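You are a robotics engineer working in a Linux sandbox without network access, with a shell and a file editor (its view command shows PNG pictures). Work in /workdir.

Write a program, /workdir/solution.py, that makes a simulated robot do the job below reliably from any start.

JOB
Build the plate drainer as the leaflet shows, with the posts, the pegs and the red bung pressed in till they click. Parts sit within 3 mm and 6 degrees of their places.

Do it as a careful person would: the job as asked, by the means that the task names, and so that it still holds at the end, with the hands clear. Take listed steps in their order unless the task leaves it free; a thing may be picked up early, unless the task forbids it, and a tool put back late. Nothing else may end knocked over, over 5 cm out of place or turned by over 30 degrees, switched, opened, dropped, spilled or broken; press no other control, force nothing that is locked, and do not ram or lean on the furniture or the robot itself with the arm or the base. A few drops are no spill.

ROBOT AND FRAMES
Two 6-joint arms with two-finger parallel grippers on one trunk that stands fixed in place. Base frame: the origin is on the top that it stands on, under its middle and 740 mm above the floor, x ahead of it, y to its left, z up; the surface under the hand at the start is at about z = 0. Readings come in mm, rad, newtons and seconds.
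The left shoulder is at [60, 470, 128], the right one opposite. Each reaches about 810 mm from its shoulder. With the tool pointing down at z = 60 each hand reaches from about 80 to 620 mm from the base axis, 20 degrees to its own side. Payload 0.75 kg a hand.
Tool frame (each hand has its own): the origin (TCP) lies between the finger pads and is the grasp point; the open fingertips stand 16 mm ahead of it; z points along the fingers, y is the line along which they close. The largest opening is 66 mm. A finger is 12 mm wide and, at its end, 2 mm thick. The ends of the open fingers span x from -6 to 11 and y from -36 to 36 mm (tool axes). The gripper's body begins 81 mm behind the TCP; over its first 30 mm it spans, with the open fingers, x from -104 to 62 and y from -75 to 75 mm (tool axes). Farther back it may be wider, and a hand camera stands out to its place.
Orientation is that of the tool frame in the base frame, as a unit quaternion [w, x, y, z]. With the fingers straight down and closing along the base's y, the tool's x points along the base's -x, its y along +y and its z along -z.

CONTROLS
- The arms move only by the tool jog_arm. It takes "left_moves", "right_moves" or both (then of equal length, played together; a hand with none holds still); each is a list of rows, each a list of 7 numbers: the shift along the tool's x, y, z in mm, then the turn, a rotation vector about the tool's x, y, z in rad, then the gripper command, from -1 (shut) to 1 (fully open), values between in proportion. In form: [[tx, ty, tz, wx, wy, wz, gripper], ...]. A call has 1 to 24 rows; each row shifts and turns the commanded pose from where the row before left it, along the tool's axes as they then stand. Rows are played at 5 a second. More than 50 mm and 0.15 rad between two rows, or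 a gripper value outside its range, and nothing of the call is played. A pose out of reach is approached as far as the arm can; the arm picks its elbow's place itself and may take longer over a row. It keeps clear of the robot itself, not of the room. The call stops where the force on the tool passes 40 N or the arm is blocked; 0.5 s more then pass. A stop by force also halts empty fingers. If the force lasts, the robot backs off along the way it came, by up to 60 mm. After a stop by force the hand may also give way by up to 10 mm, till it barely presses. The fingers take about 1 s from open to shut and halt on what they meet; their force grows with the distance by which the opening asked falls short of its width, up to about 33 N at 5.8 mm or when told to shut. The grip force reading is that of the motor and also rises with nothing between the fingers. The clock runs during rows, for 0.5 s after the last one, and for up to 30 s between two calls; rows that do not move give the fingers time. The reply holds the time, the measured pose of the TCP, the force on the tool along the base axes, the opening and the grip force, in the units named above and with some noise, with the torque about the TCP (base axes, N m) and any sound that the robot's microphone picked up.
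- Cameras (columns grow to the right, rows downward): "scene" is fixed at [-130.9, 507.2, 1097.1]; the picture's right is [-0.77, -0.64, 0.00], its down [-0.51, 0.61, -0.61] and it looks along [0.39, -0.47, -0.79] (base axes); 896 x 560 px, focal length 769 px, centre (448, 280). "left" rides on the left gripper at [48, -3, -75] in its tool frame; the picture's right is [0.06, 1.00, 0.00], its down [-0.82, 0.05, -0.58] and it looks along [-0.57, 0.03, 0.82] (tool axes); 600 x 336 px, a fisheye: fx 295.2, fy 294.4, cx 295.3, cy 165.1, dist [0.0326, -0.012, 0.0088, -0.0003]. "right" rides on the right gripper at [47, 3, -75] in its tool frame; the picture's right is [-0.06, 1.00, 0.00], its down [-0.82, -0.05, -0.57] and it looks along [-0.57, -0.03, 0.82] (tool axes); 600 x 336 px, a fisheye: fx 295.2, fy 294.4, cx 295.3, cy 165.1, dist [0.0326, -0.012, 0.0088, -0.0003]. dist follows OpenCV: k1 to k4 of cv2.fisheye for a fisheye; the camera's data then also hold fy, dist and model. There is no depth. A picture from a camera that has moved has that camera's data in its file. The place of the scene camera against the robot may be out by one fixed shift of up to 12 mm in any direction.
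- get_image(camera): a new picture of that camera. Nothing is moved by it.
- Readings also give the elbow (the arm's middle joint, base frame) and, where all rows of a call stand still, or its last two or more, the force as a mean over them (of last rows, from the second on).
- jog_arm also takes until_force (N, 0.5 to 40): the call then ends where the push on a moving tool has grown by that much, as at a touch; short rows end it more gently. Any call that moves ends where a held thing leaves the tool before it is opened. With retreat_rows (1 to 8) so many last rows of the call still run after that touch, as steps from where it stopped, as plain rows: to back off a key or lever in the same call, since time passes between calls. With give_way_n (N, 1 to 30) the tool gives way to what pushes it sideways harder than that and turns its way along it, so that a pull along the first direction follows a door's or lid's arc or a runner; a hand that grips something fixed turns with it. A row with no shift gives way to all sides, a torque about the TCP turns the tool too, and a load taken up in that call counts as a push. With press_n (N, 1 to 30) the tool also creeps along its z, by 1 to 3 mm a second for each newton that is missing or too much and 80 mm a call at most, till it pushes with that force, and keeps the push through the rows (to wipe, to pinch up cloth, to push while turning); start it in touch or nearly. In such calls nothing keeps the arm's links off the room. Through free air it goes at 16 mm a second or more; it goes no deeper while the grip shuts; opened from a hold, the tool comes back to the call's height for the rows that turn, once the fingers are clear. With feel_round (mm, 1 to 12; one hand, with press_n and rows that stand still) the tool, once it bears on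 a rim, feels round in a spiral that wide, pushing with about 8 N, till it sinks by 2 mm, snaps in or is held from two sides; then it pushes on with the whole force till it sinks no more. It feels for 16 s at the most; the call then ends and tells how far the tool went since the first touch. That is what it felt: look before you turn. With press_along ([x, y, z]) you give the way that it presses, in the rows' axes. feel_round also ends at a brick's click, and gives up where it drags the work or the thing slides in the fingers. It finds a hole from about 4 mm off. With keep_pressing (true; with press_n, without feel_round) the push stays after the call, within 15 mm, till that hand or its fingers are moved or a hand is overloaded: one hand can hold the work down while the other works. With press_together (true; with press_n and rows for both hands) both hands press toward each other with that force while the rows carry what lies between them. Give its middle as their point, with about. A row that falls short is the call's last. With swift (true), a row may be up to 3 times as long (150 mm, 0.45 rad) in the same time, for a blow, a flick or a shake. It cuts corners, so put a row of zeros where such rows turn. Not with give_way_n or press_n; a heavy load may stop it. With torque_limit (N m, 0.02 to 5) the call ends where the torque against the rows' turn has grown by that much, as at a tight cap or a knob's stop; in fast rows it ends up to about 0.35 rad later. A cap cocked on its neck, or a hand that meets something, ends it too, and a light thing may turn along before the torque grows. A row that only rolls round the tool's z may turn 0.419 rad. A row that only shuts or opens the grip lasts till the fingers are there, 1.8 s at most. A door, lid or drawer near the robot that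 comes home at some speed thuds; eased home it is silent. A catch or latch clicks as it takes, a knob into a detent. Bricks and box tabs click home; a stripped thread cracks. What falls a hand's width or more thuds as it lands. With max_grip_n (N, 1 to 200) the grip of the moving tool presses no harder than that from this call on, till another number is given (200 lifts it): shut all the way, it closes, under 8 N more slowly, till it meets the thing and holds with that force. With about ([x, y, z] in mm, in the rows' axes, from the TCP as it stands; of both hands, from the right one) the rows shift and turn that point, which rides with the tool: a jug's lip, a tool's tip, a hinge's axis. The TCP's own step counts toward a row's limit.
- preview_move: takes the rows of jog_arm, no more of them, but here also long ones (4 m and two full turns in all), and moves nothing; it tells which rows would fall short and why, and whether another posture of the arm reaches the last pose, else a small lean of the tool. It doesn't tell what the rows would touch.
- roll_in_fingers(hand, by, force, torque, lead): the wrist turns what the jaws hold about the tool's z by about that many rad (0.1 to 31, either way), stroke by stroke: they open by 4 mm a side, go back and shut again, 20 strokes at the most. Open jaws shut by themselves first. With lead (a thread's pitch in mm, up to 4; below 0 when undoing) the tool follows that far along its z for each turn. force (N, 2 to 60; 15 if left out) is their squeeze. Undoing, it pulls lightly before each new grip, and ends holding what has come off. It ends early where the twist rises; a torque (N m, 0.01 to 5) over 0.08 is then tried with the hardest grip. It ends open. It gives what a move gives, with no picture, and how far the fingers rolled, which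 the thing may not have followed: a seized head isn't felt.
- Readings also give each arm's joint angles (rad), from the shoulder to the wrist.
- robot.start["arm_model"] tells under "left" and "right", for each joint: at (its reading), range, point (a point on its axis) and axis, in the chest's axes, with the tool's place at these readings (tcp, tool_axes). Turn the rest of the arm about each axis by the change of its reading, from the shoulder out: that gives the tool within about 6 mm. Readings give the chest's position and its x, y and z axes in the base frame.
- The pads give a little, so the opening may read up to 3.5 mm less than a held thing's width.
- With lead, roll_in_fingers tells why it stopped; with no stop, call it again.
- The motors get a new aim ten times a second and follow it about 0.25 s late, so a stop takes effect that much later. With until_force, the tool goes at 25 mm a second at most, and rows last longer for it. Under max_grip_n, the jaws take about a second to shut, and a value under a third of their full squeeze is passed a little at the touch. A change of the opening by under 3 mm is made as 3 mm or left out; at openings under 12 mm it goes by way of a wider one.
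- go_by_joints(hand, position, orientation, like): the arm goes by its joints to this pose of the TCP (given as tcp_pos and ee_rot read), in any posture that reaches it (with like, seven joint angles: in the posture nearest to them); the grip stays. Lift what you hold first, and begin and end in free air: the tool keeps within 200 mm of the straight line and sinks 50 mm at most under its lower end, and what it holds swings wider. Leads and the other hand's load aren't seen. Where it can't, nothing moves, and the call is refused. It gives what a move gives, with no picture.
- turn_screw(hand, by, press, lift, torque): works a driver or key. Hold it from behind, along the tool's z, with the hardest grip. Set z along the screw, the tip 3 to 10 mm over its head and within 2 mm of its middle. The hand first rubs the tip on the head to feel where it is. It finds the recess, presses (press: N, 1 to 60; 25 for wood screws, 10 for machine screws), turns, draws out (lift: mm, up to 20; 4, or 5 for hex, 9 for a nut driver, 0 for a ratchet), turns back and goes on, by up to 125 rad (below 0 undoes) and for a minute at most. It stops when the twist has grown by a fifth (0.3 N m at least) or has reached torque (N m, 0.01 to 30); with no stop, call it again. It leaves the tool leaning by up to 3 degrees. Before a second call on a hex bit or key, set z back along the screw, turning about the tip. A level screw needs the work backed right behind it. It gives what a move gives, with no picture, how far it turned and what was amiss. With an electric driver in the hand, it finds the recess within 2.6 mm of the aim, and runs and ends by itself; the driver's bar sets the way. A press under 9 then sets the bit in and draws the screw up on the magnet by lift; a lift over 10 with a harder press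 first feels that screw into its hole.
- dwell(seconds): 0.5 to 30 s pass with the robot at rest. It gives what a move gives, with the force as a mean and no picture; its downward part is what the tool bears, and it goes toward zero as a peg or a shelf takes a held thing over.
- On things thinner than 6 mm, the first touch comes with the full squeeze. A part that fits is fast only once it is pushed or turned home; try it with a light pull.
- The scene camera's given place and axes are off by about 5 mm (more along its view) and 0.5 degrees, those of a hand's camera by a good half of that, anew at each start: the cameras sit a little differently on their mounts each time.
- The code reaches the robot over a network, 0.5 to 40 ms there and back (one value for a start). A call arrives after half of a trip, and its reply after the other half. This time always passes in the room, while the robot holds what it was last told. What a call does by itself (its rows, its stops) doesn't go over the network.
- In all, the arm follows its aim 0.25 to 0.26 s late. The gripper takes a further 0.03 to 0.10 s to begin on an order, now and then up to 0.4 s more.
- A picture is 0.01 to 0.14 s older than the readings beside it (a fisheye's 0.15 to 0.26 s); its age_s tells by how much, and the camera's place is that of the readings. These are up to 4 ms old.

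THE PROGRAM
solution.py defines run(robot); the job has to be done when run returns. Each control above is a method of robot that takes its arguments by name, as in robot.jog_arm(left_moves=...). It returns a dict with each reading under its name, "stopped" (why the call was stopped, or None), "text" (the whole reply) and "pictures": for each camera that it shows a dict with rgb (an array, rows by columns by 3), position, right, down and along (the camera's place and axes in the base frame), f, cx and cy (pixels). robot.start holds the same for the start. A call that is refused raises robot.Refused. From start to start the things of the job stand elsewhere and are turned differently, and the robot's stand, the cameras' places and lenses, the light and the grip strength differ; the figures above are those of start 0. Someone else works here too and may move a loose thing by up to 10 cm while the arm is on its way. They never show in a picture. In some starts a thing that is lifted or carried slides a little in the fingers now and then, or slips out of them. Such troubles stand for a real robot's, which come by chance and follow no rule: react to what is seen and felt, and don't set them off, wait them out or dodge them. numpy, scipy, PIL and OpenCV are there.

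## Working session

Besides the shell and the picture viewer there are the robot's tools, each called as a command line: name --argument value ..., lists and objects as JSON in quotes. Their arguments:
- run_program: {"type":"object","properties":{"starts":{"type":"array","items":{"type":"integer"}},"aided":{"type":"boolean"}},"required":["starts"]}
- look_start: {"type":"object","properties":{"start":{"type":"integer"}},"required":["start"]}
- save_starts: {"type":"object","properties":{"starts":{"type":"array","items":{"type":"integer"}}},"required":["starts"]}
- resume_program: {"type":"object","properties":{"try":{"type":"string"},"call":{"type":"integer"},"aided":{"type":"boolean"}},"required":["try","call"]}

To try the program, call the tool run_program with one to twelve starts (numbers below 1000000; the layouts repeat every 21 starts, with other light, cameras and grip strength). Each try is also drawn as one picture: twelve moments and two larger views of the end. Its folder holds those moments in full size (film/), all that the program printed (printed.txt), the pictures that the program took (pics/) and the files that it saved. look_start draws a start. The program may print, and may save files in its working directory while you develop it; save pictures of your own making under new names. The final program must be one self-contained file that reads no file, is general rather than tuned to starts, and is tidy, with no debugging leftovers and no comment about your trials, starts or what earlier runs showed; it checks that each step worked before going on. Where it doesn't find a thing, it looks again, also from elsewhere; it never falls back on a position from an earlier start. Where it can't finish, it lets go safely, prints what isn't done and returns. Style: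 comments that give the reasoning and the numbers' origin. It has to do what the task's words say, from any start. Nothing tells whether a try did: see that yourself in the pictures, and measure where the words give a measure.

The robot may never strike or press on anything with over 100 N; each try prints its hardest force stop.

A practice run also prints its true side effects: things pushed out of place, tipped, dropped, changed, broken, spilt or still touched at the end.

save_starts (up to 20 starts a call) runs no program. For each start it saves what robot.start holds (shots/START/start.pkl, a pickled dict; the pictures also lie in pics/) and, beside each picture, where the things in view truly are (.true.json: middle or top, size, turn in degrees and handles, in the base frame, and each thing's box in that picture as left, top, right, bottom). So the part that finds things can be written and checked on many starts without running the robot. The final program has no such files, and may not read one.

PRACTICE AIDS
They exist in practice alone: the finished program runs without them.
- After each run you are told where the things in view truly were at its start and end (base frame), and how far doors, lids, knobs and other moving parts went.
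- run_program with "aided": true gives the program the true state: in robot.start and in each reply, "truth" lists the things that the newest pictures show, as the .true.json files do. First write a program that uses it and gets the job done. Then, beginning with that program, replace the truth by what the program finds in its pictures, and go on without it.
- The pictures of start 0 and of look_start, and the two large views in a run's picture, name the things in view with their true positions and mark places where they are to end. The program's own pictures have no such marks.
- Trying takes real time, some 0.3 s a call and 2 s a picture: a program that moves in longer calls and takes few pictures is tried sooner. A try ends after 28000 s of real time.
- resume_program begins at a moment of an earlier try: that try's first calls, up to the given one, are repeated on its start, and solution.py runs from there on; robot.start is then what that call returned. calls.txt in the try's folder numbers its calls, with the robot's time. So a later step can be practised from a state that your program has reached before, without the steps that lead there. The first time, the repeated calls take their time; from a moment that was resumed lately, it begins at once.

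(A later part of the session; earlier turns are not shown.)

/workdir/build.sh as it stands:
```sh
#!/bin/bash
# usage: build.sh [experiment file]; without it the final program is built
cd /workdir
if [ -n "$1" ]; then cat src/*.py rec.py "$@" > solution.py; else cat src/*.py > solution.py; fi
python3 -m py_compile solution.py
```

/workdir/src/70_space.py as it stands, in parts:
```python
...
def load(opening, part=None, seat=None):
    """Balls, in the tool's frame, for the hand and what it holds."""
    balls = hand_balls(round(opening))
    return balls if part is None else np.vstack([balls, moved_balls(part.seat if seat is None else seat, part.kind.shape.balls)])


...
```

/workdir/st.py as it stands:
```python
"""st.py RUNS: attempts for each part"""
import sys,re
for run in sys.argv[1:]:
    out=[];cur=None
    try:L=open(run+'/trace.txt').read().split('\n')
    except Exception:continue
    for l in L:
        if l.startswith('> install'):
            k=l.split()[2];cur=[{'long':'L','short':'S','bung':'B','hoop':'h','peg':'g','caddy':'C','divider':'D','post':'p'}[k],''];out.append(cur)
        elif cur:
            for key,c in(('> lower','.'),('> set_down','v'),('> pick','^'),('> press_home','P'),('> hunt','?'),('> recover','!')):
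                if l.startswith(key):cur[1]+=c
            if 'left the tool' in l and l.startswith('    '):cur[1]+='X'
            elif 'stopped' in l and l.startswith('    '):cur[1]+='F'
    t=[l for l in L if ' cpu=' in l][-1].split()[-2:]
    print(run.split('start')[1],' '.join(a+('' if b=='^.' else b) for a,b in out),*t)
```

run_program --starts '[8,9]' --aided true

```text
start 8: the program ran to its end; ended at 467 s after 176 calls; force stops 0; side effects: none; picture: runs/024_start8/film.png
truly, at the start (base frame, mm): drainer base middle [385.0, -185.0, 16.0], turned -83.0 degrees; plate hoop middle [326.0, 167.0, 52.0], turned -90.0 degrees; plate hoop middle [326.0, 137.0, 52.0], turned -90.0 degrees; plate hoop middle [326.0, 107.0, 52.0], turned -90.0 degrees; plate hoop middle [326.0, 77.0, 52.0], turned -90.0 degrees; plate hoop middle [327.0, 47.0, 52.0], turned -90.0 degrees; plate hoop middle [327.0, 17.0, 52.0], turned -90.0 degrees; spoon caddy middle [511.0, -493.0, 43.0], turned -101.0 degrees; caddy divider middle [326.0, 197.0, 81.0], turned 0.0 degrees; long rail middle [155.0, 148.0, 5.0], turned 79.0 degrees; short rail middle [482.0, 164.0, 5.0], turned -116.0 degrees; long rail middle [106.0, -190.0, 5.0], turned 118.0 degrees; short rail middle [610.0, 167.0, 5.0], turned 106.0 degrees; drain bung middle [252.0, 269.0, 13.0], turned 165.0 degrees; corner post middle [197.0, -381.0, 60.0], turned -91.0 degrees; corner post middle [196.0, -426.0, 60.0], turned -91.0 degrees
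truly, at the end (base frame, mm): drainer base middle [385.0, -185.0, 16.0], turned -83.0 degrees; plate hoop middle [326.0, 167.0, 52.0], turned -90.0 degrees; plate hoop middle [326.0, 137.0, 52.0], turned -90.0 degrees; plate hoop middle [326.0, 107.0, 52.0], turned -90.0 degrees; plate hoop middle [326.0, 77.0, 52.0], turned -90.0 degrees; plate hoop middle [327.0, 47.0, 52.0], turned -90.0 degrees; plate hoop middle [327.0, 17.0, 52.0], turned -90.0 degrees; spoon caddy middle [459.0, -475.0, 43.0], turned -114.0 degrees; caddy divider middle [326.0, 197.0, 81.0], turned 0.0 degrees; long rail middle [169.0, 135.0, 5.0], turned 85.0 degrees; short rail middle [482.0, 164.0, 5.0], turned -116.0 degrees; long rail middle [106.0, -190.0, 5.0], turned 118.0 degrees; drain bung middle [271.0, 302.0, 13.0], turned 154.0 degrees; corner post middle [197.0, -381.0, 60.0], turned -91.0 degrees; corner post middle [196.0, -426.0, 60.0], turned -91.0 degrees; corner post middle [194.0, -471.0, 60.0], turned -91.0 degrees
short rail ([609.0, 160.0, 5.0], -74, 0) ([565.0, 162.0, 5.0], -90, 0) ([568.0, 146.0, 5.0], -73, 0)
caddy ([504.0, -510.0, 42.0], 79, 0) ([459.0, -492.0, 42.0], 68, 0) ([454.0, -494.0, 42.0], 65, 0)
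bung ([256.0, 252.0, 12.0], 150, 0) ([287.0, 285.0, 12.0], -149, 0) ([278.0, 286.0, 12.0], 131, 0)
long rail ([158.0, 132.0, 5.0], 78, 0) ([165.0, 93.0, 5.0], 88, 0) ([172.0, 119.0, 5.0], 85, 0)
real 704 rss 259 cpu 280

start 9: the program ran to its end; ended at 473 s after 180 calls; force stops 0; side effects: none; picture: runs/024_start9/film.png
truly, at the start (base frame, mm): drainer base middle [398.0, -172.0, 16.0], turned -97.0 degrees; plate hoop middle [324.0, 186.0, 52.0], turned -106.0 degrees; plate hoop middle [316.0, 157.0, 52.0], turned -106.0 degrees; plate hoop middle [307.0, 129.0, 52.0], turned -106.0 degrees; plate hoop middle [299.0, 100.0, 52.0], turned -106.0 degrees; plate hoop middle [290.0, 71.0, 52.0], turned -106.0 degrees; plate hoop middle [282.0, 42.0, 52.0], turned -106.0 degrees; spoon caddy middle [550.0, -492.0, 43.0], turned 77.0 degrees; caddy divider middle [332.0, 215.0, 81.0], turned -16.0 degrees; long rail middle [146.0, -11.0, 5.0], turned -81.0 degrees; short rail middle [427.0, 168.0, 5.0], turned -95.0 degrees; long rail middle [229.0, -231.0, 5.0], turned -90.0 degrees; short rail middle [600.0, 150.0, 5.0], turned 67.0 degrees; drain bung middle [235.0, 333.0, 13.0], turned -41.0 degrees; corner post middle [291.0, -433.0, 60.0], turned -82.0 degrees; corner post middle [297.0, -478.0, 60.0], turned -82.0 degrees
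truly, at the end (base frame, mm): drainer base middle [398.0, -172.0, 16.0], turned -97.0 degrees; plate hoop middle [324.0, 186.0, 52.0], turned -106.0 degrees; plate hoop middle [316.0, 157.0, 52.0], turned -106.0 degrees; plate hoop middle [307.0, 129.0, 52.0], turned -106.0 degrees; plate hoop middle [299.0, 100.0, 52.0], turned -106.0 degrees; plate hoop middle [290.0, 71.0, 52.0], turned -106.0 degrees; plate hoop middle [282.0, 42.0, 52.0], turned -106.0 degrees; spoon caddy middle [497.0, -486.0, 43.0], turned 85.0 degrees; caddy divider middle [332.0, 215.0, 81.0], turned -16.0 degrees; long rail middle [146.0, -11.0, 5.0], turned -81.0 degrees; short rail middle [427.0, 168.0, 5.0], turned -95.0 degrees; long rail middle [237.0, -224.0, 5.0], turned -94.0 degrees; short rail middle [562.0, 173.0, 5.0], turned 57.0 degrees; drain bung middle [243.0, 329.0, 13.0], turned -48.0 degrees; corner post middle [291.0, -433.0, 60.0], turned -82.0 degrees; corner post middle [297.0, -478.0, 60.0], turned -82.0 degrees
short rail ([600.0, 156.0, 5.0], -112, 0) ([568.0, 177.0, 5.0], -133, 0) ([560.0, 173.0, 5.0], 57, 0)
caddy ([550.0, -489.0, 42.0], 78, 0) ([500.0, -487.0, 42.0], 81, 0) ([499.0, -484.0, 42.0], -95, 0)
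bung ([232.0, 334.0, 12.0], 166, 0) ([280.0, 339.0, 12.0], 118, 0) ([241.0, 329.0, 12.0], -149, 0)
long rail ([228.0, -230.0, 5.0], 91, 0) ([237.0, -187.0, 5.0], 83, 0) ([238.0, -220.0, 5.0], 86, 0)
real 707 rss 261 cpu 290
```

```bash
cd /workdir && head -120 runs/024_start8/trace.txt | cut -c1-110; python3 - <<'EOF'
import glob,pickle
for f in sorted(glob.glob('/workdir/runs/024_start8/ov/*.pkl'))[::3]:
    T=pickle.load(open(f,'rb'))['things'];print(f[-8:],[t[1][:2,3].round() for t in T if t[0]=='base'])
EOF
```

```text
> find base  #23 t=27.4 cpu=2
   [5] r base n=1016 s=0.76 [-4.1  3.9  1.1] [ 0.3  0.3 -0.1] 
   [7] r base n=540 s=0.77 [-2.8 -2.8 -0.3] [-0.2  0.3 -0.1] 
   [9] r base n=102 s=0.86 [-0.3 -2.7 -1.8] [-0.3 -0.1 -0.1] 
   [11] r base n=664 s=0.77 [ 1.1 -1.5 -1.8] [ 0.1 -0.2  0.1] 
   [14] l base n=152 s=0.76 [-51.2  -4.7  -6. ] [2.9 1.7 6.9] 
   [16] l base n=249 s=0.86 [ 0.3  1.7 -1.7] [ 0.4 -0.2 -0.2] 
   [18] l base n=848 s=0.80 [-0.3  0.  -0.4] [0.3 0.1 0. ] 
   [22] l base n=1015 s=0.68 [-1.5 -0.8  0.1] [ 0.   0.1 -0.1] 
< find True
   [5] r room n=92 s=0.17 [ 4.3 -3.9  0.5] [-0.  -0.  -0.4] REJECTED
   [7] r room n=78 s=0.26 [-3.4  0.7 -0.1] [ 0.   0.  -0.2] REJECTED
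   [9] r room n=69 s=0.29 [-0.  -0.4 -0.1] [0.  0.  0.2] REJECTED
   [11] r room n=38 s=0.09 [-1.6 -0.4 -0.3] [0.  0.  0.1] REJECTED
   [16] l room n=59 s=0.46 [1.8 0.6 0.2] [-0. -0.  0.] 
   [18] l room n=48 s=0.58 [-0.   1.6 -0.5] [0.  0.  0.2] 
   [22] l room n=104 s=0.57 [0.5 0.3 0.5] [ 0.  -0.1 -0. ] 
> rummage leaflet   #23 t=27.4 cpu=7
   [3] r leaflet n=61 s=0.89 [  9.3 102.9  -0.4] [-0.1  0.2 -0.2] 
   [5] r leaflet n=64 s=0.79 [ 12.  102.8   0.9] [-0.1 -0.1 -0.1] 
   [7] r leaflet n=120 s=0.70 [  8.7 104.3   0.8] [-0.   0.2 -0. ] 
   [9] r leaflet n=28 s=0.94 [  9.4 103.5  -0. ] [-0.   0.2 -0.1] 
   [11] r leaflet n=26 s=0.96 [ 10.1 103.   -0.1] [-0.1  0.1 -0.1] 
   [16] l leaflet n=33 s=0.38 [ 12.  101.9   0.7] [ 0.1 -0.2 -0.1] REJECTED
   [18] l leaflet n=75 s=0.57 [11.  99.1  0.5] [ 0.1 -0.2 -0.2] 
   [22] l leaflet n=52 s=0.65 [ 11.2 102.4   0.3] [ 0.1 -0.1 -0.1] 
< rummage True
> rummage leaflet   #23 t=27.4 cpu=13
   [7] r leaflet n=27 s=0.81 [  7.5 106.2  -0.1] [-0.   0.1  0.4] 
   [11] r leaflet n=64 s=0.81 [  8.3 104.7  -2.3] [-0.2  0.1  0.4] 
   [16] l leaflet n=24 s=0.77 [  9.4 106.    0.3] [0.  0.  0.3] 
   [18] l leaflet n=78 s=0.68 [  8.1 105.5  -0.3] [-0.1  0.1  0.4] 
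   [20] l leaflet n=55 s=0.74 [  9.1 104.3  -1.1] [-0.2  0.1  0.3] 
< rummage True
> find stand  #23 t=27.4 cpu=17
   [5] r stand n=643 s=0.73 [ 2.1  0.5 -0.3] [ 0.1 -0.1  0.1] 
   [7] r stand n=336 s=0.69 [-0.3 -2.4  0.4] [-0.   0.1  0.1] 
   [11] r stand n=889 s=0.68 [ 1.6 -1.3  0.2] [ 0.  -0.3 -0. ] 
   [14] l stand n=852 s=0.74 [-0.2 -0.5  0.6] [-0.1 -0.1 -0.1] 
   [18] l stand n=346 s=0.80 [-1.  -0.4 -0.4] [ 0.1 -0.1  0. ] 
   [22] l stand n=523 s=0.84 [-0.4 -0.4 -0. ] [-0. -0. -0.] 
< find True
> find block  #23 t=27.4 cpu=20
   [5] r block n=188 s=0.69 [ 0.3  2.9 -0.2] [ 0.1 -0.1  0. ] 
   [9] r block n=538 s=0.61 [-0.6 -0.5 -2.6] [ 0.1 -0.2 -0.2] 
   [22] l block n=501 s=0.63 [ 0.8  1.1 -1.7] [ 0.1 -0.3  0.1] 
< find True
> find caddy  #23 t=27.4 cpu=23
   [7] r caddy n=239 s=0.68 [-3.2  0.2 -2.5] [ 0.1 -0.  -1.2] 
   [9] r caddy n=81 s=0.69 [-0.7  0.1  0.2] [-0.3  0.1 -0.1] 
   [18] l caddy n=30 s=0.84 [ 2.8 -1.4  0.3] [-0.  -0.1  0.1] 
< find True
> find bung  #23 t=27.4 cpu=26
   [5] r bung n=33 s=0.71 [-1.7 -0.5 -0.2] [-0.   0.   0.2] 
   [14] l bung n=35 s=0.60 [ 0.5 -1.3  0.6] [ 0.7 -0.   0.6] 
   [16] l bung n=55 s=0.61 [-0.6  0.3  0.7] [ 0.6  0.  -1.7] 
< find True
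> find long rail  #23 t=27.4 cpu=27
   [3] r long rail n=211 s=0.71 [-0.7  2.2  0.4] [ 0.  -0.   0.1] 
   [5] r long rail n=52 s=0.73 [ 0.2 -3.  -1.2] [-0.2  0.1 -0.2] 
   [11] r long rail n=83 s=0.64 [-0.8  0.5  0.2] [ 0. -0.  0.] 
   [22] l long rail n=86 s=0.79 [ 0.1 -0.9 -0.3] [-0.1 -0.   0. ] 
< find True
> find long rail  #23 t=27.4 cpu=29
   [3] r long rail n=181 s=0.73 [0.7 1.8 0.6] [ 0.1 -0.1  0. ] 
   [11] r long rail n=69 s=0.72 [ 0.3 -0.2 -0. ] [-0. -0. -0.] 
   [16] l long rail n=94 s=0.74 [-0.8 -1.7 -0.2] [-0.1  0.1  0.2] 
   [22] l long rail n=165 s=0.73 [-0.5 -0.6 -0.6] [ 0.   0.1 -0.1] 
< find True
> find short rail  #23 t=27.4 cpu=30
   [7] r short rail n=176 s=0.45 [ 0.5 -0.1 -0.2] [ 0. -0. -0.] REJECTED
   [11] r short rail n=201 s=0.49 [ 0.8  1.5 -0.2] [ 0.1 -0.1 -0.3] REJECTED
   [14] l short rail n=210 s=0.72 [0.9 0.5 0.2] [ 0.2 -0.  -0.2] 
   [16] l short rail n=210 s=0.70 [0.1 1.1 0.1] [ 0.1 -0.  -0. ] 
   [20] l short rail n=116 s=0.73 [-0.3 -0.4 -0.1] [ 0.1  0.1 -0. ] 
   [22] l short rail n=141 s=0.77 [-0.  0.  0.] [ 0.1  0.  -0. ] 
< find True
> find short rail  #23 t=27.4 cpu=31
   [7] r short rail n=124 s=0.68 [ 0.3 -0.2 -1.1] [-0.  -0.1 -0.1] 
   [11] r short rail n=113 s=0.65 [ 0.8  0.7 -1.1] [-0.  -0.1 -0.1] 
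   [16] l short rail n=205 s=0.72 [ 0.2  1.  -0. ] [ 0.1 -0.  -0. ] 
   [18] l short rail n=206 s=0.72 [-0.6 -0.1 -0.7] [0. 0. 0.] 
   [22] l short rail n=205 s=0.77 [ 0.1  0.5 -0.4] [ 0.  0. -0.] 
< find True
> calibrate base #23 t=27.4 cpu=32
   [24] l base n=943 s=0.76 [-0.2 -0.7  0.6] [ 0.  -0.   0.1] 
   [26] l base n=912 s=0.77 [-1.3 -1.  -1.1] [-0.1 -0.   0. ] 
   [28] l base n=956 s=0.73 [-3.   1.1 -2. ] [-0.2  0.   0.3] 
   [30] l base n=965 s=0.71 [-0.1 -0.2  0.4] [-0.1  0.   0.1] 
   [33] r base n=828 s=0.78 [-0.3 -3.  -1.3] [-0.2 -0.2  0.4] 
   [35] r base n=666 s=0.77 [ 1.6  0.7 -0.5] [ 0.1 -0.1 -0. ] 
   [37] r base n=901 s=0.76 [ 1.1 -0.8 -0. ] [-0.  -0.1  0.1] 
   [39] r base n=745 s=0.79 [ 0.6 -0.   0.6] [ 0.1 -0.  -0.1] 
> confirm stand #40 t=79.6 cpu=33
   [42] l stand n=673 s=0.76 [0.1 0.5 0.7] [-0.1 -0.1 -0. ] 
< confirm True
> confirm block #43 t=83.8 cpu=34
   [45] r block n=519 s=0.69 [ 1.2 -0.5 -1.2] [-0.3 -0.2 -0. ] 
< confirm True
> confirm caddy #46 t=87.2 cpu=34
   [47] r caddy n=208 s=0.75 [-0.4 -3.4 -0.3] [-0.1  0.4 -0.5] 
< confirm True
> confirm bung #48 t=89.2 cpu=34
   [50] l bung n=54 s=0.71 [-0.3  1.4 -0.5] [-0.2 -0.  -4.9] 
< confirm True
> confirm long rail #51 t=94.0 cpu=34
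   [52] l long rail n=133 s=0.79 [-0.3 -1.   0.2] [-0.2  0.1  0.1] 
< confirm True
> confirm long rail #53 t=95.7 cpu=34
   [55] r long rail n=167 s=0.83 [ 0.5 -1.3 -0.4] [ 0.   0.1 -0. ] 
< confirm True
> confirm short rail #56 t=103.7 cpu=34
   [58] l short rail n=170 s=0.81 [-0.7  0.9  0.8] [0.2 0.1 0. ] 
< confirm True
> confirm short rail #59 t=110.2 cpu=34
   [60] l short rail n=204 s=0.79 [-0.7  0.4  0.4] [ 0.1  0.  -0. ] 
< confirm True
> shove short rail #61 t=111.9 cpu=34
> reach_for left short rail grasp[]  #61 t=111.9 cpu=39
   [63] l short rail n=96 s=0.78 [-0.1 -0.   0. ] [-0.  0.  0.] 
0003.pkl [array([ 384., -195.])]
0009.pkl [array([ 385., -196.])]
0016.pkl [array([ 384., -195.])]
0022.pkl [array([ 384., -195.])]
0028.pkl [array([ 384., -194.])]
0035.pkl [array([ 383., -193.])]
0042.pkl [array([ 382., -192.])]
0050.pkl [array([ 382., -192.])]
0058.pkl [array([ 382., -191.])]
0074.pkl [array([ 383., -198.])]
0080.pkl [array([ 383., -198.])]
0086.pkl [array([ 383., -200.])]
0103.pkl [array([ 384., -202.])]
0109.pkl [array([ 384., -202.])]
0115.pkl [array([ 385., -203.])]
0133.pkl [array([ 385., -203.])]
0139.pkl [array([ 385., -203.])]
0145.pkl [array([ 385., -203.])]
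0161.pkl [array([ 385., -203.])]
0167.pkl [array([ 385., -203.])]
0173.pkl [array([ 385., -203.])]
```

```bash
cd /workdir && ./build.sh none.py && python3 fake.py quick 9 2>&1 | tail -3; rm -rf old/src_025; cp -r src old/src_025; df -h /workdir | tail -1
```

```text
== 9
real 23 rss 111 cpu 24
/dev/vda        252G  8.7G   73G  11% /
```

run_program --starts '[100,101,102,103,104,105,106,107,108,109,110,111]'

```text
start 100: the program ran to its end; ended at 1122 s after 817 calls; force stops 0; side effects: none; picture: runs/025_start100/film.png
truly, at the start (base frame, mm): drainer base middle [393.0, -195.0, 16.0], turned -93.0 degrees; plate hoop middle [356.0, 181.0, 52.0], turned -92.0 degrees; plate hoop middle [355.0, 151.0, 52.0], turned -92.0 degrees; plate hoop middle [353.0, 121.0, 52.0], turned -92.0 degrees; plate hoop middle [352.0, 91.0, 52.0], turned -92.0 degrees; plate hoop middle [351.0, 61.0, 52.0], turned -92.0 degrees; plate hoop middle [350.0, 31.0, 52.0], turned -92.0 degrees; spoon caddy middle [531.0, -538.0, 43.0], turned -114.0 degrees; caddy divider middle [357.0, 211.0, 81.0], turned -2.0 degrees; long rail middle [199.0, -5.0, 5.0], turned -84.0 degrees; short rail middle [448.0, 236.0, 5.0], turned 94.0 degrees; long rail middle [121.0, -195.0, 5.0], turned 100.0 degrees; short rail middle [629.0, 145.0, 5.0], turned 39.0 degrees; drain bung middle [234.0, 179.0, 13.0], turned 42.0 degrees; corner post middle [303.0, -429.0, 60.0], turned -89.0 degrees; corner post middle [304.0, -474.0, 60.0], turned -89.0 degrees
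truly, at the end (base frame, mm): drainer base middle [393.0, -194.0, 16.0], turned -93.0 degrees; plate hoop middle [391.0, -228.0, 56.0], turned -93.0 degrees; plate hoop middle [392.0, -202.0, 56.0], turned -93.0 degrees; plate hoop middle [394.0, -176.0, 56.0], turned -93.0 degrees; plate hoop middle [395.0, -150.0, 56.0], turned -93.0 degrees; plate hoop middle [397.0, -125.0, 56.0], turned -93.0 degrees; plate hoop middle [398.0, -98.0, 56.0], turned -93.0 degrees; spoon caddy middle [356.0, -283.0, 51.0], turned -93.0 degrees; caddy divider middle [356.0, -284.0, 61.0], turned 87.0 degrees; long rail middle [309.0, -190.0, 103.0], turned -93.0 degrees; short rail middle [399.0, -60.0, 113.0], turned 177.0 degrees; long rail middle [476.0, -199.0, 103.0], turned 87.0 degrees; short rail middle [386.0, -328.0, 113.0], turned 177.0 degrees; drain bung middle [399.0, -66.0, 22.0], turned -56.0 degrees; corner post middle [470.0, -332.0, 66.0], turned 99.0 degrees; corner post middle [483.0, -64.0, 66.0], turned -138.0 degrees
Fitting a short rail: the short rail is not where it was seen.
real 1790 rss 259 cpu 134

start 101: the program ran to its end; ended at 1058 s after 793 calls; force stops 0; side effects: none; picture: runs/025_start101/film.png
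truly, at the start (base frame, mm): drainer base middle [371.0, -162.0, 16.0], turned -92.0 degrees; plate hoop middle [316.0, 196.0, 52.0], turned -88.0 degrees; plate hoop middle [317.0, 166.0, 52.0], turned -88.0 degrees; plate hoop middle [318.0, 136.0, 52.0], turned -88.0 degrees; plate hoop middle [319.0, 106.0, 52.0], turned -88.0 degrees; plate hoop middle [320.0, 76.0, 52.0], turned -88.0 degrees; plate hoop middle [321.0, 46.0, 52.0], turned -88.0 degrees; spoon caddy middle [458.0, -428.0, 43.0], turned -87.0 degrees; caddy divider middle [315.0, 226.0, 81.0], turned 2.0 degrees; long rail middle [113.0, -245.0, 5.0], turned 107.0 degrees; short rail middle [450.0, 157.0, 5.0], turned -87.0 degrees; long rail middle [217.0, -372.0, 5.0], turned -97.0 degrees; short rail middle [642.0, 155.0, 5.0], turned 144.0 degrees; drain bung middle [167.0, 114.0, 13.0], turned -1.0 degrees; corner post middle [282.0, -365.0, 60.0], turned -86.0 degrees; corner post middle [286.0, -410.0, 60.0], turned -86.0 degrees
truly, at the end (base frame, mm): drainer base middle [370.0, -162.0, 16.0], turned -92.0 degrees; plate hoop middle [369.0, -195.0, 56.0], turned -92.0 degrees; plate hoop middle [370.0, -170.0, 56.0], turned -92.0 degrees; plate hoop middle [371.0, -144.0, 56.0], turned -92.0 degrees; plate hoop middle [372.0, -118.0, 56.0], turned -92.0 degrees; plate hoop middle [373.0, -92.0, 56.0], turned -92.0 degrees; plate hoop middle [374.0, -67.0, 56.0], turned -92.0 degrees; spoon caddy middle [336.0, -250.0, 51.0], turned -92.0 degrees; caddy divider middle [337.0, -250.0, 61.0], turned -92.0 degrees; long rail middle [455.0, -165.0, 103.0], turned -92.0 degrees; short rail middle [374.0, -28.0, 113.0], turned -2.0 degrees; long rail middle [286.0, -160.0, 103.0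], turned -92.0 degrees; short rail middle [366.0, -296.0, 113.0], turned 178.0 degrees; drain bung middle [375.0, -34.0, 22.0], turned -38.0 degrees; corner post middle [450.0, -299.0, 66.0], turned -33.0 degrees; corner post middle [282.0, -293.0, 66.0], turned -168.0 degrees
Fitting a bung: the bung did not come between the fingers.
real 1711 rss 169 cpu 113

start 102: the program ran to its end; ended at 1059 s after 810 calls; force stops 0; side effects: none; picture: runs/025_start102/film.png
truly, at the start (base frame, mm): drainer base middle [387.0, -252.0, 16.0], turned -89.0 degrees; plate hoop middle [317.0, 111.0, 52.0], turned -90.0 degrees; plate hoop middle [317.0, 81.0, 52.0], turned -90.0 degrees; plate hoop middle [317.0, 51.0, 52.0], turned -90.0 degrees; plate hoop middle [317.0, 21.0, 52.0], turned -90.0 degrees; plate hoop middle [316.0, -9.0, 52.0], turned -90.0 degrees; plate hoop middle [316.0, -39.0, 52.0], turned -90.0 degrees; spoon caddy middle [393.0, -543.0, 43.0], turned -15.0 degrees; caddy divider middle [318.0, 141.0, 81.0], turned 0.0 degrees; long rail middle [212.0, -164.0, 5.0], turned -83.0 degrees; short rail middle [436.0, 66.0, 5.0], turned -106.0 degrees; long rail middle [76.0, -253.0, 5.0], turned 124.0 degrees; short rail middle [531.0, 92.0, 5.0], turned 111.0 degrees; drain bung middle [201.0, 108.0, 13.0], turned -51.0 degrees; corner post middle [207.0, -502.0, 60.0], turned -53.0 degrees; corner post middle [234.0, -538.0, 60.0], turned -53.0 degrees
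truly, at the end (base frame, mm): drainer base middle [387.0, -251.0, 16.0], turned -89.0 degrees; plate hoop middle [388.0, -285.0, 56.0], turned -89.0 degrees; plate hoop middle [388.0, -259.0, 56.0], turned 91.0 degrees; plate hoop middle [387.0, -233.0, 56.0], turned -89.0 degrees; plate hoop middle [387.0, -207.0, 56.0], turned -90.0 degrees; plate hoop middle [386.0, -180.0, 56.0], turned -89.0 degrees; plate hoop middle [386.0, -156.0, 56.0], turned 91.0 degrees; spoon caddy middle [356.0, -341.0, 51.0], turned -90.0 degrees; caddy divider middle [356.0, -342.0, 61.0], turned 90.0 degrees; long rail middle [471.0, -250.0, 103.0], turned 91.0 degrees; short rail middle [386.0, -116.0, 113.0], turned -179.0 degrees; long rail middle [303.0, -251.0, 103.0], turned -90.0 degrees; short rail middle [388.0, -384.0, 113.0], turned 1.0 degrees; drain bung middle [386.0, -123.0, 22.0], turned -66.0 degrees; corner post middle [305.0, -386.0, 66.0], turned 0.0 degrees; corner post middle [302.0, -118.0, 66.0], turned 17.0 degrees
real 1748 rss 173 cpu 111

start 103: the program ran to its end; ended at 1177 s after 904 calls; force stops 0; side effects: none; picture: runs/025_start103/film.png
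truly, at the start (base frame, mm): drainer base middle [409.0, -186.0, 16.0], turned -84.0 degrees; plate hoop middle [320.0, 204.0, 52.0], turned -91.0 degrees; plate hoop middle [320.0, 174.0, 52.0], turned -91.0 degrees; plate hoop middle [319.0, 144.0, 52.0], turned -91.0 degrees; plate hoop middle [319.0, 114.0, 52.0], turned -91.0 degrees; plate hoop middle [318.0, 84.0, 52.0], turned -91.0 degrees; plate hoop middle [318.0, 54.0, 52.0], turned -91.0 degrees; spoon caddy middle [461.0, -416.0, 43.0], turned 120.0 degrees; caddy divider middle [321.0, 234.0, 81.0], turned -1.0 degrees; long rail middle [143.0, -108.0, 5.0], turned -89.0 degrees; short rail middle [614.0, 184.0, 5.0], turned -71.0 degrees; long rail middle [216.0, -303.0, 5.0], turned -87.0 degrees; short rail middle [537.0, 148.0, 5.0], turned -95.0 degrees; drain bung middle [450.0, 93.0, 13.0], turned -154.0 degrees; corner post middle [276.0, -382.0, 60.0], turned -89.0 degrees; corner post middle [277.0, -427.0, 60.0], turned -89.0 degrees
truly, at the end (base frame, mm): drainer base middle [409.0, -186.0, 16.0], turned -84.0 degrees; plate hoop middle [412.0, -219.0, 56.0], turned -84.0 degrees; plate hoop middle [409.0, -193.0, 56.0], turned -85.0 degrees; plate hoop middle [407.0, -167.0, 56.0], turned -84.0 degrees; plate hoop middle [404.0, -142.0, 56.0], turned -84.0 degrees; plate hoop middle [402.0, -116.0, 56.0], turned -84.0 degrees; plate hoop middle [399.0, -90.0, 56.0], turned -84.0 degrees; spoon caddy middle [386.0, -278.0, 51.0], turned 96.0 degrees; caddy divider middle [386.0, -278.0, 61.0], turned 96.0 degrees; long rail middle [493.0, -177.0, 103.0], turned -84.0 degrees; short rail middle [422.0, -319.0, 113.0], turned 6.0 degrees; long rail middle [325.0, -195.0, 103.0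], turned -84.0 degrees; short rail middle [395.0, -52.0, 113.0], turned 6.0 degrees; drain bung middle [396.0, -58.0, 22.0], turned -169.0 degrees; corner post middle [506.0, -310.0, 66.0], turned -10.0 degrees; corner post middle [339.0, -327.0, 66.0], turned -53.0 degrees
Fitting a short rail: a way is out of the left arm's reach.
real 1898 rss 178 cpu 116

start 104: the program ran to its end; ended at 156 s after 94 calls; force stops 0; side effects: none; picture: runs/025_start104/film.png
truly, at the start (base frame, mm): drainer base middle [395.0, -194.0, 16.0], turned -89.0 degrees; plate hoop middle [352.0, 174.0, 52.0], turned -93.0 degrees; plate hoop middle [350.0, 144.0, 52.0], turned -93.0 degrees; plate hoop middle [349.0, 114.0, 52.0], turned -93.0 degrees; plate hoop middle [348.0, 84.0, 52.0], turned -93.0 degrees; plate hoop middle [346.0, 54.0, 52.0], turned -93.0 degrees; plate hoop middle [345.0, 24.0, 52.0], turned -93.0 degrees; spoon caddy middle [542.0, -516.0, 43.0], turned -4.0 degrees; caddy divider middle [353.0, 204.0, 81.0], turned -3.0 degrees; long rail middle [239.0, -109.0, 5.0], turned -96.0 degrees; short rail middle [454.0, 152.0, 5.0], turned -89.0 degrees; long rail middle [128.0, -127.0, 5.0], turned -109.0 degrees; short rail middle [622.0, 151.0, 5.0], turned 140.0 degrees; drain bung middle [148.0, 240.0, 13.0], turned -26.0 degrees; corner post middle [240.0, -400.0, 60.0], turned -87.0 degrees; corner post middle [242.0, -445.0, 60.0], turned -87.0 degrees
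truly, at the end (base frame, mm): drainer base middle [395.0, -194.0, 16.0], turned -89.0 degrees; plate hoop middle [352.0, 174.0, 52.0], turned -93.0 degrees; plate hoop middle [350.0, 144.0, 52.0], turned -93.0 degrees; plate hoop middle [349.0, 114.0, 52.0], turned -93.0 degrees; plate hoop middle [348.0, 84.0, 52.0], turned -93.0 degrees; plate hoop middle [346.0, 54.0, 52.0], turned -93.0 degrees; plate hoop middle [345.0, 24.0, 52.0], turned -93.0 degrees; spoon caddy middle [542.0, -516.0, 43.0], turned -4.0 degrees; caddy divider middle [353.0, 204.0, 81.0], turned -3.0 degrees; long rail middle [239.0, -109.0, 5.0], turned -96.0 degrees; short rail middle [454.0, 152.0, 5.0], turned -89.0 degrees; long rail middle [128.0, -127.0, 5.0], turned -109.0 degrees; short rail middle [622.0, 151.0, 5.0], turned 140.0 degrees; drain bung middle [188.0, 95.0, 13.0], turned -179.0 degrees; corner post middle [240.0, -400.0, 60.0], turned -87.0 degrees; corner post middle [242.0, -445.0, 60.0], turned -87.0 degrees
Fitting a bung: the left arm finds no free way.
Fitting a bung: the left arm finds no free way.
Fitting a bung: the left arm finds no free way.
Fitting a bung: the left arm finds no free way.
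Fitting a bung: the left arm finds no free way.
Fitting a bung: the left arm finds no free way.
Fitting a bung: the left arm finds no free way.
Fitting a bung: the left arm finds no free way.
Not done, since the left arm finds no free way. Still to be fitted: bung (1), hoop (6), peg (2), caddy (1), divider (1), post (4), long rail (2), short rail (2).
real 398 rss 171 cpu 42

start 105: the program ran to its end; ended at 1050 s after 827 calls; force stops 0; side effects: none; picture: runs/025_start105/film.png
truly, at the start (base frame, mm): drainer base middle [411.0, -190.0, 16.0], turned -86.0 degrees; plate hoop middle [358.0, 160.0, 52.0], turned -92.0 degrees; plate hoop middle [357.0, 130.0, 52.0], turned -92.0 degrees; plate hoop middle [356.0, 100.0, 52.0], turned -92.0 degrees; plate hoop middle [355.0, 70.0, 52.0], turned -92.0 degrees; plate hoop middle [354.0, 40.0, 52.0], turned -92.0 degrees; plate hoop middle [353.0, 10.0, 52.0], turned -92.0 degrees; spoon caddy middle [456.0, -456.0, 43.0], turned -56.0 degrees; caddy divider middle [359.0, 190.0, 81.0], turned -2.0 degrees; long rail middle [153.0, -71.0, 5.0], turned 76.0 degrees; short rail middle [383.0, 251.0, 5.0], turned -6.0 degrees; long rail middle [226.0, -340.0, 5.0], turned -90.0 degrees; short rail middle [476.0, 90.0, 5.0], turned -91.0 degrees; drain bung middle [625.0, 110.0, 13.0], turned -159.0 degrees; corner post middle [279.0, -411.0, 60.0], turned -65.0 degrees; corner post middle [298.0, -452.0, 60.0], turned -65.0 degrees
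truly, at the end (base frame, mm): drainer base middle [408.0, -194.0, 16.0], turned -86.0 degrees; plate hoop middle [411.0, -228.0, 56.0], turned -85.0 degrees; plate hoop middle [408.0, -203.0, 56.0], turned -86.0 degrees; plate hoop middle [406.0, -176.0, 56.0], turned -86.0 degrees; plate hoop middle [405.0, -150.0, 56.0], turned -85.0 degrees; plate hoop middle [403.0, -124.0, 56.0], turned -86.0 degrees; plate hoop middle [400.0, -99.0, 56.0], turned -86.0 degrees; spoon caddy middle [383.0, -286.0, 51.0], turned -86.0 degrees; caddy divider middle [383.0, -287.0, 61.0], turned 94.0 degrees; long rail middle [491.0, -188.0, 103.0], turned 94.0 degrees; short rail middle [418.0, -327.0, 113.0], turned -176.0 degrees; long rail middle [324.0, -201.0, 103.0], turned -86.0 degrees; short rail middle [397.0, -60.0, 113.0], turned -176.0 degrees; drain bung middle [398.0, -66.0, 22.0], turned -155.0 degrees; corner post middle [502.0, -321.0, 66.0], turned -145.0 degrees; corner post middle [481.0, -54.0, 66.0], turned -145.0 degrees
real 1750 rss 171 cpu 113

start 106: the program ran to its end; ended at 1094 s after 821 calls; force stops 1, the hardest at 47 N; side effects: none; picture: runs/025_start106/film.png
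truly, at the start (base frame, mm): drainer base middle [404.0, -223.0, 16.0], turned -90.0 degrees; plate hoop middle [401.0, 131.0, 52.0], turned -110.0 degrees; plate hoop middle [391.0, 103.0, 52.0], turned -110.0 degrees; plate hoop middle [381.0, 75.0, 52.0], turned -110.0 degrees; plate hoop middle [370.0, 47.0, 52.0], turned -110.0 degrees; plate hoop middle [360.0, 19.0, 52.0], turned -110.0 degrees; plate hoop middle [350.0, -10.0, 52.0], turned -110.0 degrees; spoon caddy middle [451.0, -516.0, 43.0], turned -106.0 degrees; caddy divider middle [411.0, 160.0, 81.0], turned -20.0 degrees; long rail middle [135.0, -191.0, 5.0], turned 56.0 degrees; short rail middle [248.0, 49.0, 5.0], turned -95.0 degrees; long rail middle [317.0, -603.0, 5.0], turned -9.0 degrees; short rail middle [500.0, 77.0, 5.0], turned -87.0 degrees; drain bung middle [575.0, 170.0, 13.0], turned -70.0 degrees; corner post middle [206.0, -451.0, 60.0], turned -57.0 degrees; corner post middle [230.0, -489.0, 60.0], turned -57.0 degrees
truly, at the end (base frame, mm): drainer base middle [405.0, -225.0, 16.0], turned -90.0 degrees; plate hoop middle [405.0, -257.0, 56.0], turned -90.0 degrees; plate hoop middle [405.0, -233.0, 56.0], turned -90.0 degrees; plate hoop middle [405.0, -207.0, 56.0], turned -90.0 degrees; plate hoop middle [405.0, -179.0, 56.0], turned -90.0 degrees; plate hoop middle [405.0, -155.0, 56.0], turned -90.0 degrees; plate hoop middle [405.0, -129.0, 56.0], turned 90.0 degrees; spoon caddy middle [373.0, -314.0, 51.0], turned -90.0 degrees; caddy divider middle [374.0, -313.0, 61.0], turned -90.0 degrees; long rail middle [489.0, -225.0, 103.0], turned -90.0 degrees; short rail middle [406.0, -91.0, 113.0], turned 180.0 degrees; long rail middle [322.0, -224.0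, 103.0], turned -90.0 degrees; short rail middle [404.0, -359.0, 113.0], turned 180.0 degrees; drain bung middle [405.0, -96.0, 23.0], turned -108.0 degrees; corner post middle [321.0, -359.0, 66.0], turned -15.0 degrees; corner post middle [489.0, -359.0, 66.0], turned -59.0 degrees
Fitting a long rail: the long rail is not where it was seen.
Fitting a long rail: the right arm stopped in row 2 (right hand): the force on the tool passed its limit at 47 N (the readings are from after the stop); the commanded pose is now the measured one.
real 1816 rss 257 cpu 149

start 107: the program ran to its end; ended at 1089 s after 802 calls; force stops 0; side effects: none; picture: runs/025_start107/film.png
truly, at the start (base frame, mm): drainer base middle [410.0, -184.0, 16.0], turned -90.0 degrees; plate hoop middle [342.0, 186.0, 52.0], turned -84.0 degrees; plate hoop middle [345.0, 156.0, 52.0], turned -84.0 degrees; plate hoop middle [348.0, 126.0, 52.0], turned -84.0 degrees; plate hoop middle [351.0, 96.0, 52.0], turned -84.0 degrees; plate hoop middle [354.0, 66.0, 52.0], turned -84.0 degrees; plate hoop middle [357.0, 36.0, 52.0], turned -84.0 degrees; spoon caddy middle [458.0, -514.0, 43.0], turned 180.0 degrees; caddy divider middle [339.0, 216.0, 81.0], turned 6.0 degrees; long rail middle [228.0, 126.0, 5.0], turned 98.0 degrees; short rail middle [440.0, 156.0, 5.0], turned -89.0 degrees; long rail middle [208.0, -228.0, 5.0], turned 79.0 degrees; short rail middle [495.0, 173.0, 5.0], turned -85.0 degrees; drain bung middle [117.0, -61.0, 13.0], turned -78.0 degrees; corner post middle [260.0, -424.0, 60.0], turned -95.0 degrees; corner post middle [257.0, -469.0, 60.0], turned -95.0 degrees
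truly, at the end (base frame, mm): drainer base middle [409.0, -185.0, 16.0], turned -90.0 degrees; plate hoop middle [409.0, -219.0, 56.0], turned -90.0 degrees; plate hoop middle [409.0, -191.0, 56.0], turned -90.0 degrees; plate hoop middle [409.0, -165.0, 56.0], turned -90.0 degrees; plate hoop middle [409.0, -140.0, 56.0], turned -90.0 degrees; plate hoop middle [409.0, -116.0, 56.0], turned -90.0 degrees; plate hoop middle [408.0, -89.0, 56.0], turned -90.0 degrees; spoon caddy middle [377.0, -275.0, 51.0], turned 90.0 degrees; caddy divider middle [377.0, -275.0, 61.0], turned 90.0 degrees; long rail middle [325.0, -185.0, 103.0], turned 90.0 degrees; short rail middle [410.0, -319.0, 113.0], turned 0.0 degrees; long rail middle [493.0, -184.0, 103.0], turned 91.0 degrees; short rail middle [408.0, -51.0, 113.0], turned 1.0 degrees; drain bung middle [408.0, -57.0, 22.0], turned 39.0 degrees; corner post middle [324.0, -51.0, 66.0], turned -136.0 degrees; corner post middle [494.0, -318.0, 66.0], turned 165.0 degrees
real 1777 rss 279 cpu 143

start 108: the program ran to its end; ended at 1046 s after 778 calls; force stops 0; side effects: none; picture: runs/025_start108/film.png
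truly, at the start (base frame, mm): drainer base middle [397.0, -180.0, 16.0], turned -81.0 degrees; plate hoop middle [344.0, 192.0, 52.0], turned -97.0 degrees; plate hoop middle [340.0, 162.0, 52.0], turned -97.0 degrees; plate hoop middle [337.0, 133.0, 52.0], turned -97.0 degrees; plate hoop middle [333.0, 103.0, 52.0], turned -97.0 degrees; plate hoop middle [329.0, 73.0, 52.0], turned -97.0 degrees; plate hoop middle [326.0, 43.0, 52.0], turned -97.0 degrees; spoon caddy middle [468.0, -448.0, 43.0], turned -99.0 degrees; caddy divider middle [347.0, 222.0, 81.0], turned -7.0 degrees; long rail middle [230.0, -6.0, 5.0], turned -95.0 degrees; short rail middle [127.0, 226.0, 5.0], turned -143.0 degrees; long rail middle [107.0, -179.0, 5.0], turned 73.0 degrees; short rail middle [588.0, 134.0, 5.0], turned -175.0 degrees; drain bung middle [166.0, 5.0, 13.0], turned -39.0 degrees; corner post middle [334.0, -396.0, 60.0], turned -110.0 degrees; corner post middle [319.0, -439.0, 60.0], turned -110.0 degrees
truly, at the end (base frame, mm): drainer base middle [397.0, -180.0, 16.0], turned -81.0 degrees; plate hoop middle [402.0, -214.0, 56.0], turned -81.0 degrees; plate hoop middle [398.0, -189.0, 56.0], turned -81.0 degrees; plate hoop middle [394.0, -163.0, 56.0], turned -81.0 degrees; plate hoop middle [390.0, -137.0, 56.0], turned -81.0 degrees; plate hoop middle [386.0, -111.0, 56.0], turned -81.0 degrees; plate hoop middle [382.0, -86.0, 56.0], turned -81.0 degrees; spoon caddy middle [380.0, -273.0, 51.0], turned -81.0 degrees; caddy divider middle [380.0, -273.0, 61.0], turned -81.0 degrees; long rail middle [479.0, -167.0, 103.0], turned 99.0 degrees; short rail middle [376.0, -48.0, 113.0], turned -171.0 degrees; long rail middle [313.0, -194.0, 103.0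], turned -81.0 degrees; short rail middle [418.0, -312.0, 113.0], turned -171.0 degrees; drain bung middle [377.0, -54.0, 22.0], turned 84.0 degrees; corner post middle [293.0, -61.0, 66.0], turned 9.0 degrees; corner post middle [335.0, -326.0, 66.0], turned -36.0 degrees
real 1690 rss 173 cpu 105

start 109: the program ran to its end; ended at 1154 s after 868 calls; force stops 0; side effects: none; picture: runs/025_start109/film.png
truly, at the start (base frame, mm): drainer base middle [409.0, -158.0, 16.0], turned -93.0 degrees; plate hoop middle [289.0, 186.0, 52.0], turned -82.0 degrees; plate hoop middle [293.0, 156.0, 52.0], turned -82.0 degrees; plate hoop middle [297.0, 126.0, 52.0], turned -82.0 degrees; plate hoop middle [301.0, 96.0, 52.0], turned -82.0 degrees; plate hoop middle [305.0, 67.0, 52.0], turned -82.0 degrees; plate hoop middle [309.0, 37.0, 52.0], turned -82.0 degrees; spoon caddy middle [429.0, -413.0, 43.0], turned -14.0 degrees; caddy divider middle [285.0, 215.0, 81.0], turned 8.0 degrees; long rail middle [161.0, -245.0, 5.0], turned -103.0 degrees; short rail middle [446.0, 134.0, 5.0], turned -91.0 degrees; long rail middle [366.0, -535.0, 5.0], turned -2.0 degrees; short rail middle [631.0, 122.0, 5.0], turned 28.0 degrees; drain bung middle [162.0, 39.0, 13.0], turned 54.0 degrees; corner post middle [281.0, -358.0, 60.0], turned -91.0 degrees; corner post middle [280.0, -403.0, 60.0], turned -91.0 degrees
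truly, at the end (base frame, mm): drainer base middle [410.0, -157.0, 16.0], turned -94.0 degrees; plate hoop middle [407.0, -191.0, 56.0], turned -94.0 degrees; plate hoop middle [409.0, -165.0, 56.0], turned -94.0 degrees; plate hoop middle [411.0, -139.0, 56.0], turned -93.0 degrees; plate hoop middle [413.0, -113.0, 56.0], turned -94.0 degrees; plate hoop middle [414.0, -85.0, 56.0], turned -94.0 degrees; plate hoop middle [416.0, -59.0, 56.0], turned -94.0 degrees; spoon caddy middle [373.0, -245.0, 51.0], turned 86.0 degrees; caddy divider middle [373.0, -244.0, 61.0], turned 86.0 degrees; long rail middle [494.0, -162.0, 103.0], turned 86.0 degrees; short rail middle [418.0, -23.0, 113.0], turned -4.0 degrees; long rail middle [327.0, -152.0, 103.0], turned 86.0 degrees; short rail middle [401.0, -291.0, 113.0], turned 176.0 degrees; drain bung middle [418.0, -29.0, 22.0], turned 24.0 degrees; corner post middle [485.0, -296.0, 66.0], turned -139.0 degrees; corner post middle [334.0, -18.0, 66.0], turned -140.0 degrees
Fitting a long rail: the long rail is not where it was seen.
real 1939 rss 258 cpu 150

start 110: the program ran to its end; ended at 1120 s after 793 calls; force stops 0; side effects: none; picture: runs/025_start110/film.png
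truly, at the start (base frame, mm): drainer base middle [372.0, -153.0, 16.0], turned -94.0 degrees; plate hoop middle [331.0, 218.0, 52.0], turned -93.0 degrees; plate hoop middle [330.0, 188.0, 52.0], turned -93.0 degrees; plate hoop middle [329.0, 158.0, 52.0], turned -93.0 degrees; plate hoop middle [327.0, 128.0, 52.0], turned -93.0 degrees; plate hoop middle [326.0, 98.0, 52.0], turned -93.0 degrees; plate hoop middle [324.0, 68.0, 52.0], turned -93.0 degrees; spoon caddy middle [424.0, -416.0, 43.0], turned -160.0 degrees; caddy divider middle [333.0, 248.0, 81.0], turned -3.0 degrees; long rail middle [226.0, -10.0, 5.0], turned -90.0 degrees; short rail middle [441.0, 225.0, 5.0], turned 86.0 degrees; long rail middle [72.0, -224.0, 5.0], turned -143.0 degrees; short rail middle [525.0, 147.0, 5.0], turned -83.0 degrees; drain bung middle [103.0, -38.0, 13.0], turned -173.0 degrees; corner post middle [264.0, -413.0, 60.0], turned -118.0 degrees; corner post middle [243.0, -453.0, 60.0], turned -118.0 degrees
truly, at the end (base frame, mm): drainer base middle [373.0, -150.0, 16.0], turned -94.0 degrees; plate hoop middle [371.0, -184.0, 56.0], turned -94.0 degrees; plate hoop middle [373.0, -158.0, 56.0], turned -93.0 degrees; plate hoop middle [375.0, -131.0, 56.0], turned -94.0 degrees; plate hoop middle [376.0, -107.0, 56.0], turned -94.0 degrees; plate hoop middle [377.0, -81.0, 56.0], turned -94.0 degrees; plate hoop middle [379.0, -55.0, 56.0], turned -94.0 degrees; spoon caddy middle [336.0, -237.0, 51.0], turned -94.0 degrees; caddy divider middle [336.0, -237.0, 61.0], turned -94.0 degrees; long rail middle [290.0, -144.0, 103.0], turned -93.0 degrees; short rail middle [381.0, -16.0, 113.0], turned -4.0 degrees; long rail middle [458.0, -155.0,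 103.0], turned 86.0 degrees; short rail middle [365.0, -284.0, 113.0], turned -3.0 degrees; drain bung middle [381.0, -23.0, 22.0], turned -87.0 degrees; corner post middle [298.0, -11.0, 66.0], turned -140.0 degrees; corner post middle [449.0, -289.0, 66.0], turned 162.0 degrees
Fitting a bung: the bung is not where it was seen.
real 1798 rss 256 cpu 161

start 111: the program ran to its end; ended at 1027 s after 783 calls; force stops 0; side effects: none; picture: runs/025_start111/film.png
truly, at the start (base frame, mm): drainer base middle [399.0, -177.0, 16.0], turned -88.0 degrees; plate hoop middle [344.0, 174.0, 52.0], turned -66.0 degrees; plate hoop middle [356.0, 146.0, 52.0], turned -66.0 degrees; plate hoop middle [368.0, 119.0, 52.0], turned -66.0 degrees; plate hoop middle [380.0, 91.0, 52.0], turned -66.0 degrees; plate hoop middle [392.0, 64.0, 52.0], turned -66.0 degrees; plate hoop middle [405.0, 36.0, 52.0], turned -66.0 degrees; spoon caddy middle [567.0, -481.0, 43.0], turned 74.0 degrees; caddy divider middle [332.0, 201.0, 81.0], turned 24.0 degrees; long rail middle [233.0, -36.0, 5.0], turned -87.0 degrees; short rail middle [98.0, 222.0, 5.0], turned -19.0 degrees; long rail middle [130.0, -221.0, 5.0], turned 103.0 degrees; short rail middle [608.0, 153.0, 5.0], turned 118.0 degrees; drain bung middle [156.0, 37.0, 13.0], turned 52.0 degrees; corner post middle [213.0, -304.0, 60.0], turned -91.0 degrees; corner post middle [212.0, -349.0, 60.0], turned -91.0 degrees
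truly, at the end (base frame, mm): drainer base middle [399.0, -177.0, 16.0], turned -88.0 degrees; plate hoop middle [400.0, -211.0, 56.0], turned -88.0 degrees; plate hoop middle [400.0, -185.0, 56.0], turned -88.0 degrees; plate hoop middle [398.0, -159.0, 56.0], turned -88.0 degrees; plate hoop middle [397.0, -133.0, 56.0], turned -88.0 degrees; plate hoop middle [397.0, -107.0, 56.0], turned -88.0 degrees; plate hoop middle [396.0, -81.0, 56.0], turned -88.0 degrees; spoon caddy middle [370.0, -268.0, 51.0], turned 92.0 degrees; caddy divider middle [370.0, -268.0, 61.0], turned 92.0 degrees; long rail middle [315.0, -181.0, 103.0], turned -88.0 degrees; short rail middle [393.0, -43.0, 113.0], turned -178.0 degrees; long rail middle [483.0, -175.0, 103.0], turned 92.0 degrees; short rail middle [404.0, -311.0, 113.0], turned -178.0 degrees; drain bung middle [394.0, -49.0, 22.0], turned 62.0 degrees; corner post middle [320.0, -314.0, 66.0], turned 150.0 degrees; corner post middle [488.0, -308.0, 66.0], turned -88.0 degrees
real 1669 rss 173 cpu 101
```

```bash
cd /workdir && python3 st.py runs/025* && sed -n '/> install bung/,$p' runs/025_start104/trace.txt | cut -c1-150 | head -60
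```

```text
100 B h h h h h h g g C D^^.. p p p p L L S^!?^. S^v^. t=1116.7 cpu=133
101 B^!^. h^.. h h h h h g g C D^^. p p p p L L S S^v^. t=1052.5 cpu=112
102 B h h h h h h g g C D^^..... p p p p L L S S^v^. t=1053.7 cpu=111
103 B h h^.. h^.. h h h g g^.... C D^^... p p p p L L S^v^.!^. S^v^. t=1171.5 cpu=116
104 B^!!!!!!!!v t=137.4 cpu=42
105 B h h h h h h g g C D^^.. p p p p L L S^v^. S^v^. t=1044.9 cpu=113
106 B h h h h h h g g C D^^. p p p p L^!?^. L^F!^v^. S S^v^. t=1088.3 cpu=148
107 B h h h h h h g g C D^^... p p p p L L S S^v^. t=1084.3 cpu=143
108 B h h h h h h g^.. g C D^^. p p p p L L S^v^. S^v^. t=1039.9 cpu=105
109 B h h h h h h g g C D^^..... p p p p L^!?^. L^v^. S S^v^. t=1148.1 cpu=149
110 B^!?^. h h h h h h g g C D^^.. p p p p L L S S^v^. t=1114.4 cpu=160
111 B h h h h h h^^. g g^.. C D^^. p p p p L L S S^v^. t=1022.1 cpu=100
> install bung #65 t=116.4 cpu=39
> pick left bung grasp[1]  #65 t=116.4 cpu=39
> reach_for left bung grasp[1]  #65 t=116.4 cpu=39
   [67] l bung n=54 s=0.53 [0.4 0.4 0.4] [ -0.3   0.3 -12.8] 
< reach_for [ 0.18 -0.68 -0.46  0.    0.    0.  ]
> fit bung bung  #74 t=127.5 cpu=40
!  fit the left arm finds no free way
> recover #74 t=127.5 cpu=40
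> fit bung bung  #75 t=128.5 cpu=40
!  fit the left arm finds no free way
> recover #75 t=128.5 cpu=40
> fit bung bung  #76 t=129.8 cpu=40
!  fit the left arm finds no free way
> recover #76 t=129.8 cpu=40
> fit bung bung  #77 t=131.1 cpu=41
!  fit the left arm finds no free way
> recover #77 t=131.1 cpu=41
> fit bung bung  #78 t=132.4 cpu=41
!  fit the left arm finds no free way
> recover #78 t=132.4 cpu=41
> fit bung bung  #79 t=133.6 cpu=41
!  fit the left arm finds no free way
> recover #79 t=133.6 cpu=41
> fit bung bung  #80 t=134.9 cpu=42
!  fit the left arm finds no free way
> recover #80 t=134.9 cpu=42
> fit bung bung  #81 t=136.1 cpu=42
!  fit the left arm finds no free way
> recover #81 t=136.1 cpu=42
!  install the left arm finds no free way
> lay_down bung #82 t=137.4 cpu=42
> set_down bung  #82 t=137.4 cpu=42
   [83] l bung n=29 s=0.54 [ 0.6  0.1 -0.7] [-0.2 -0.7 -0.1] 
```

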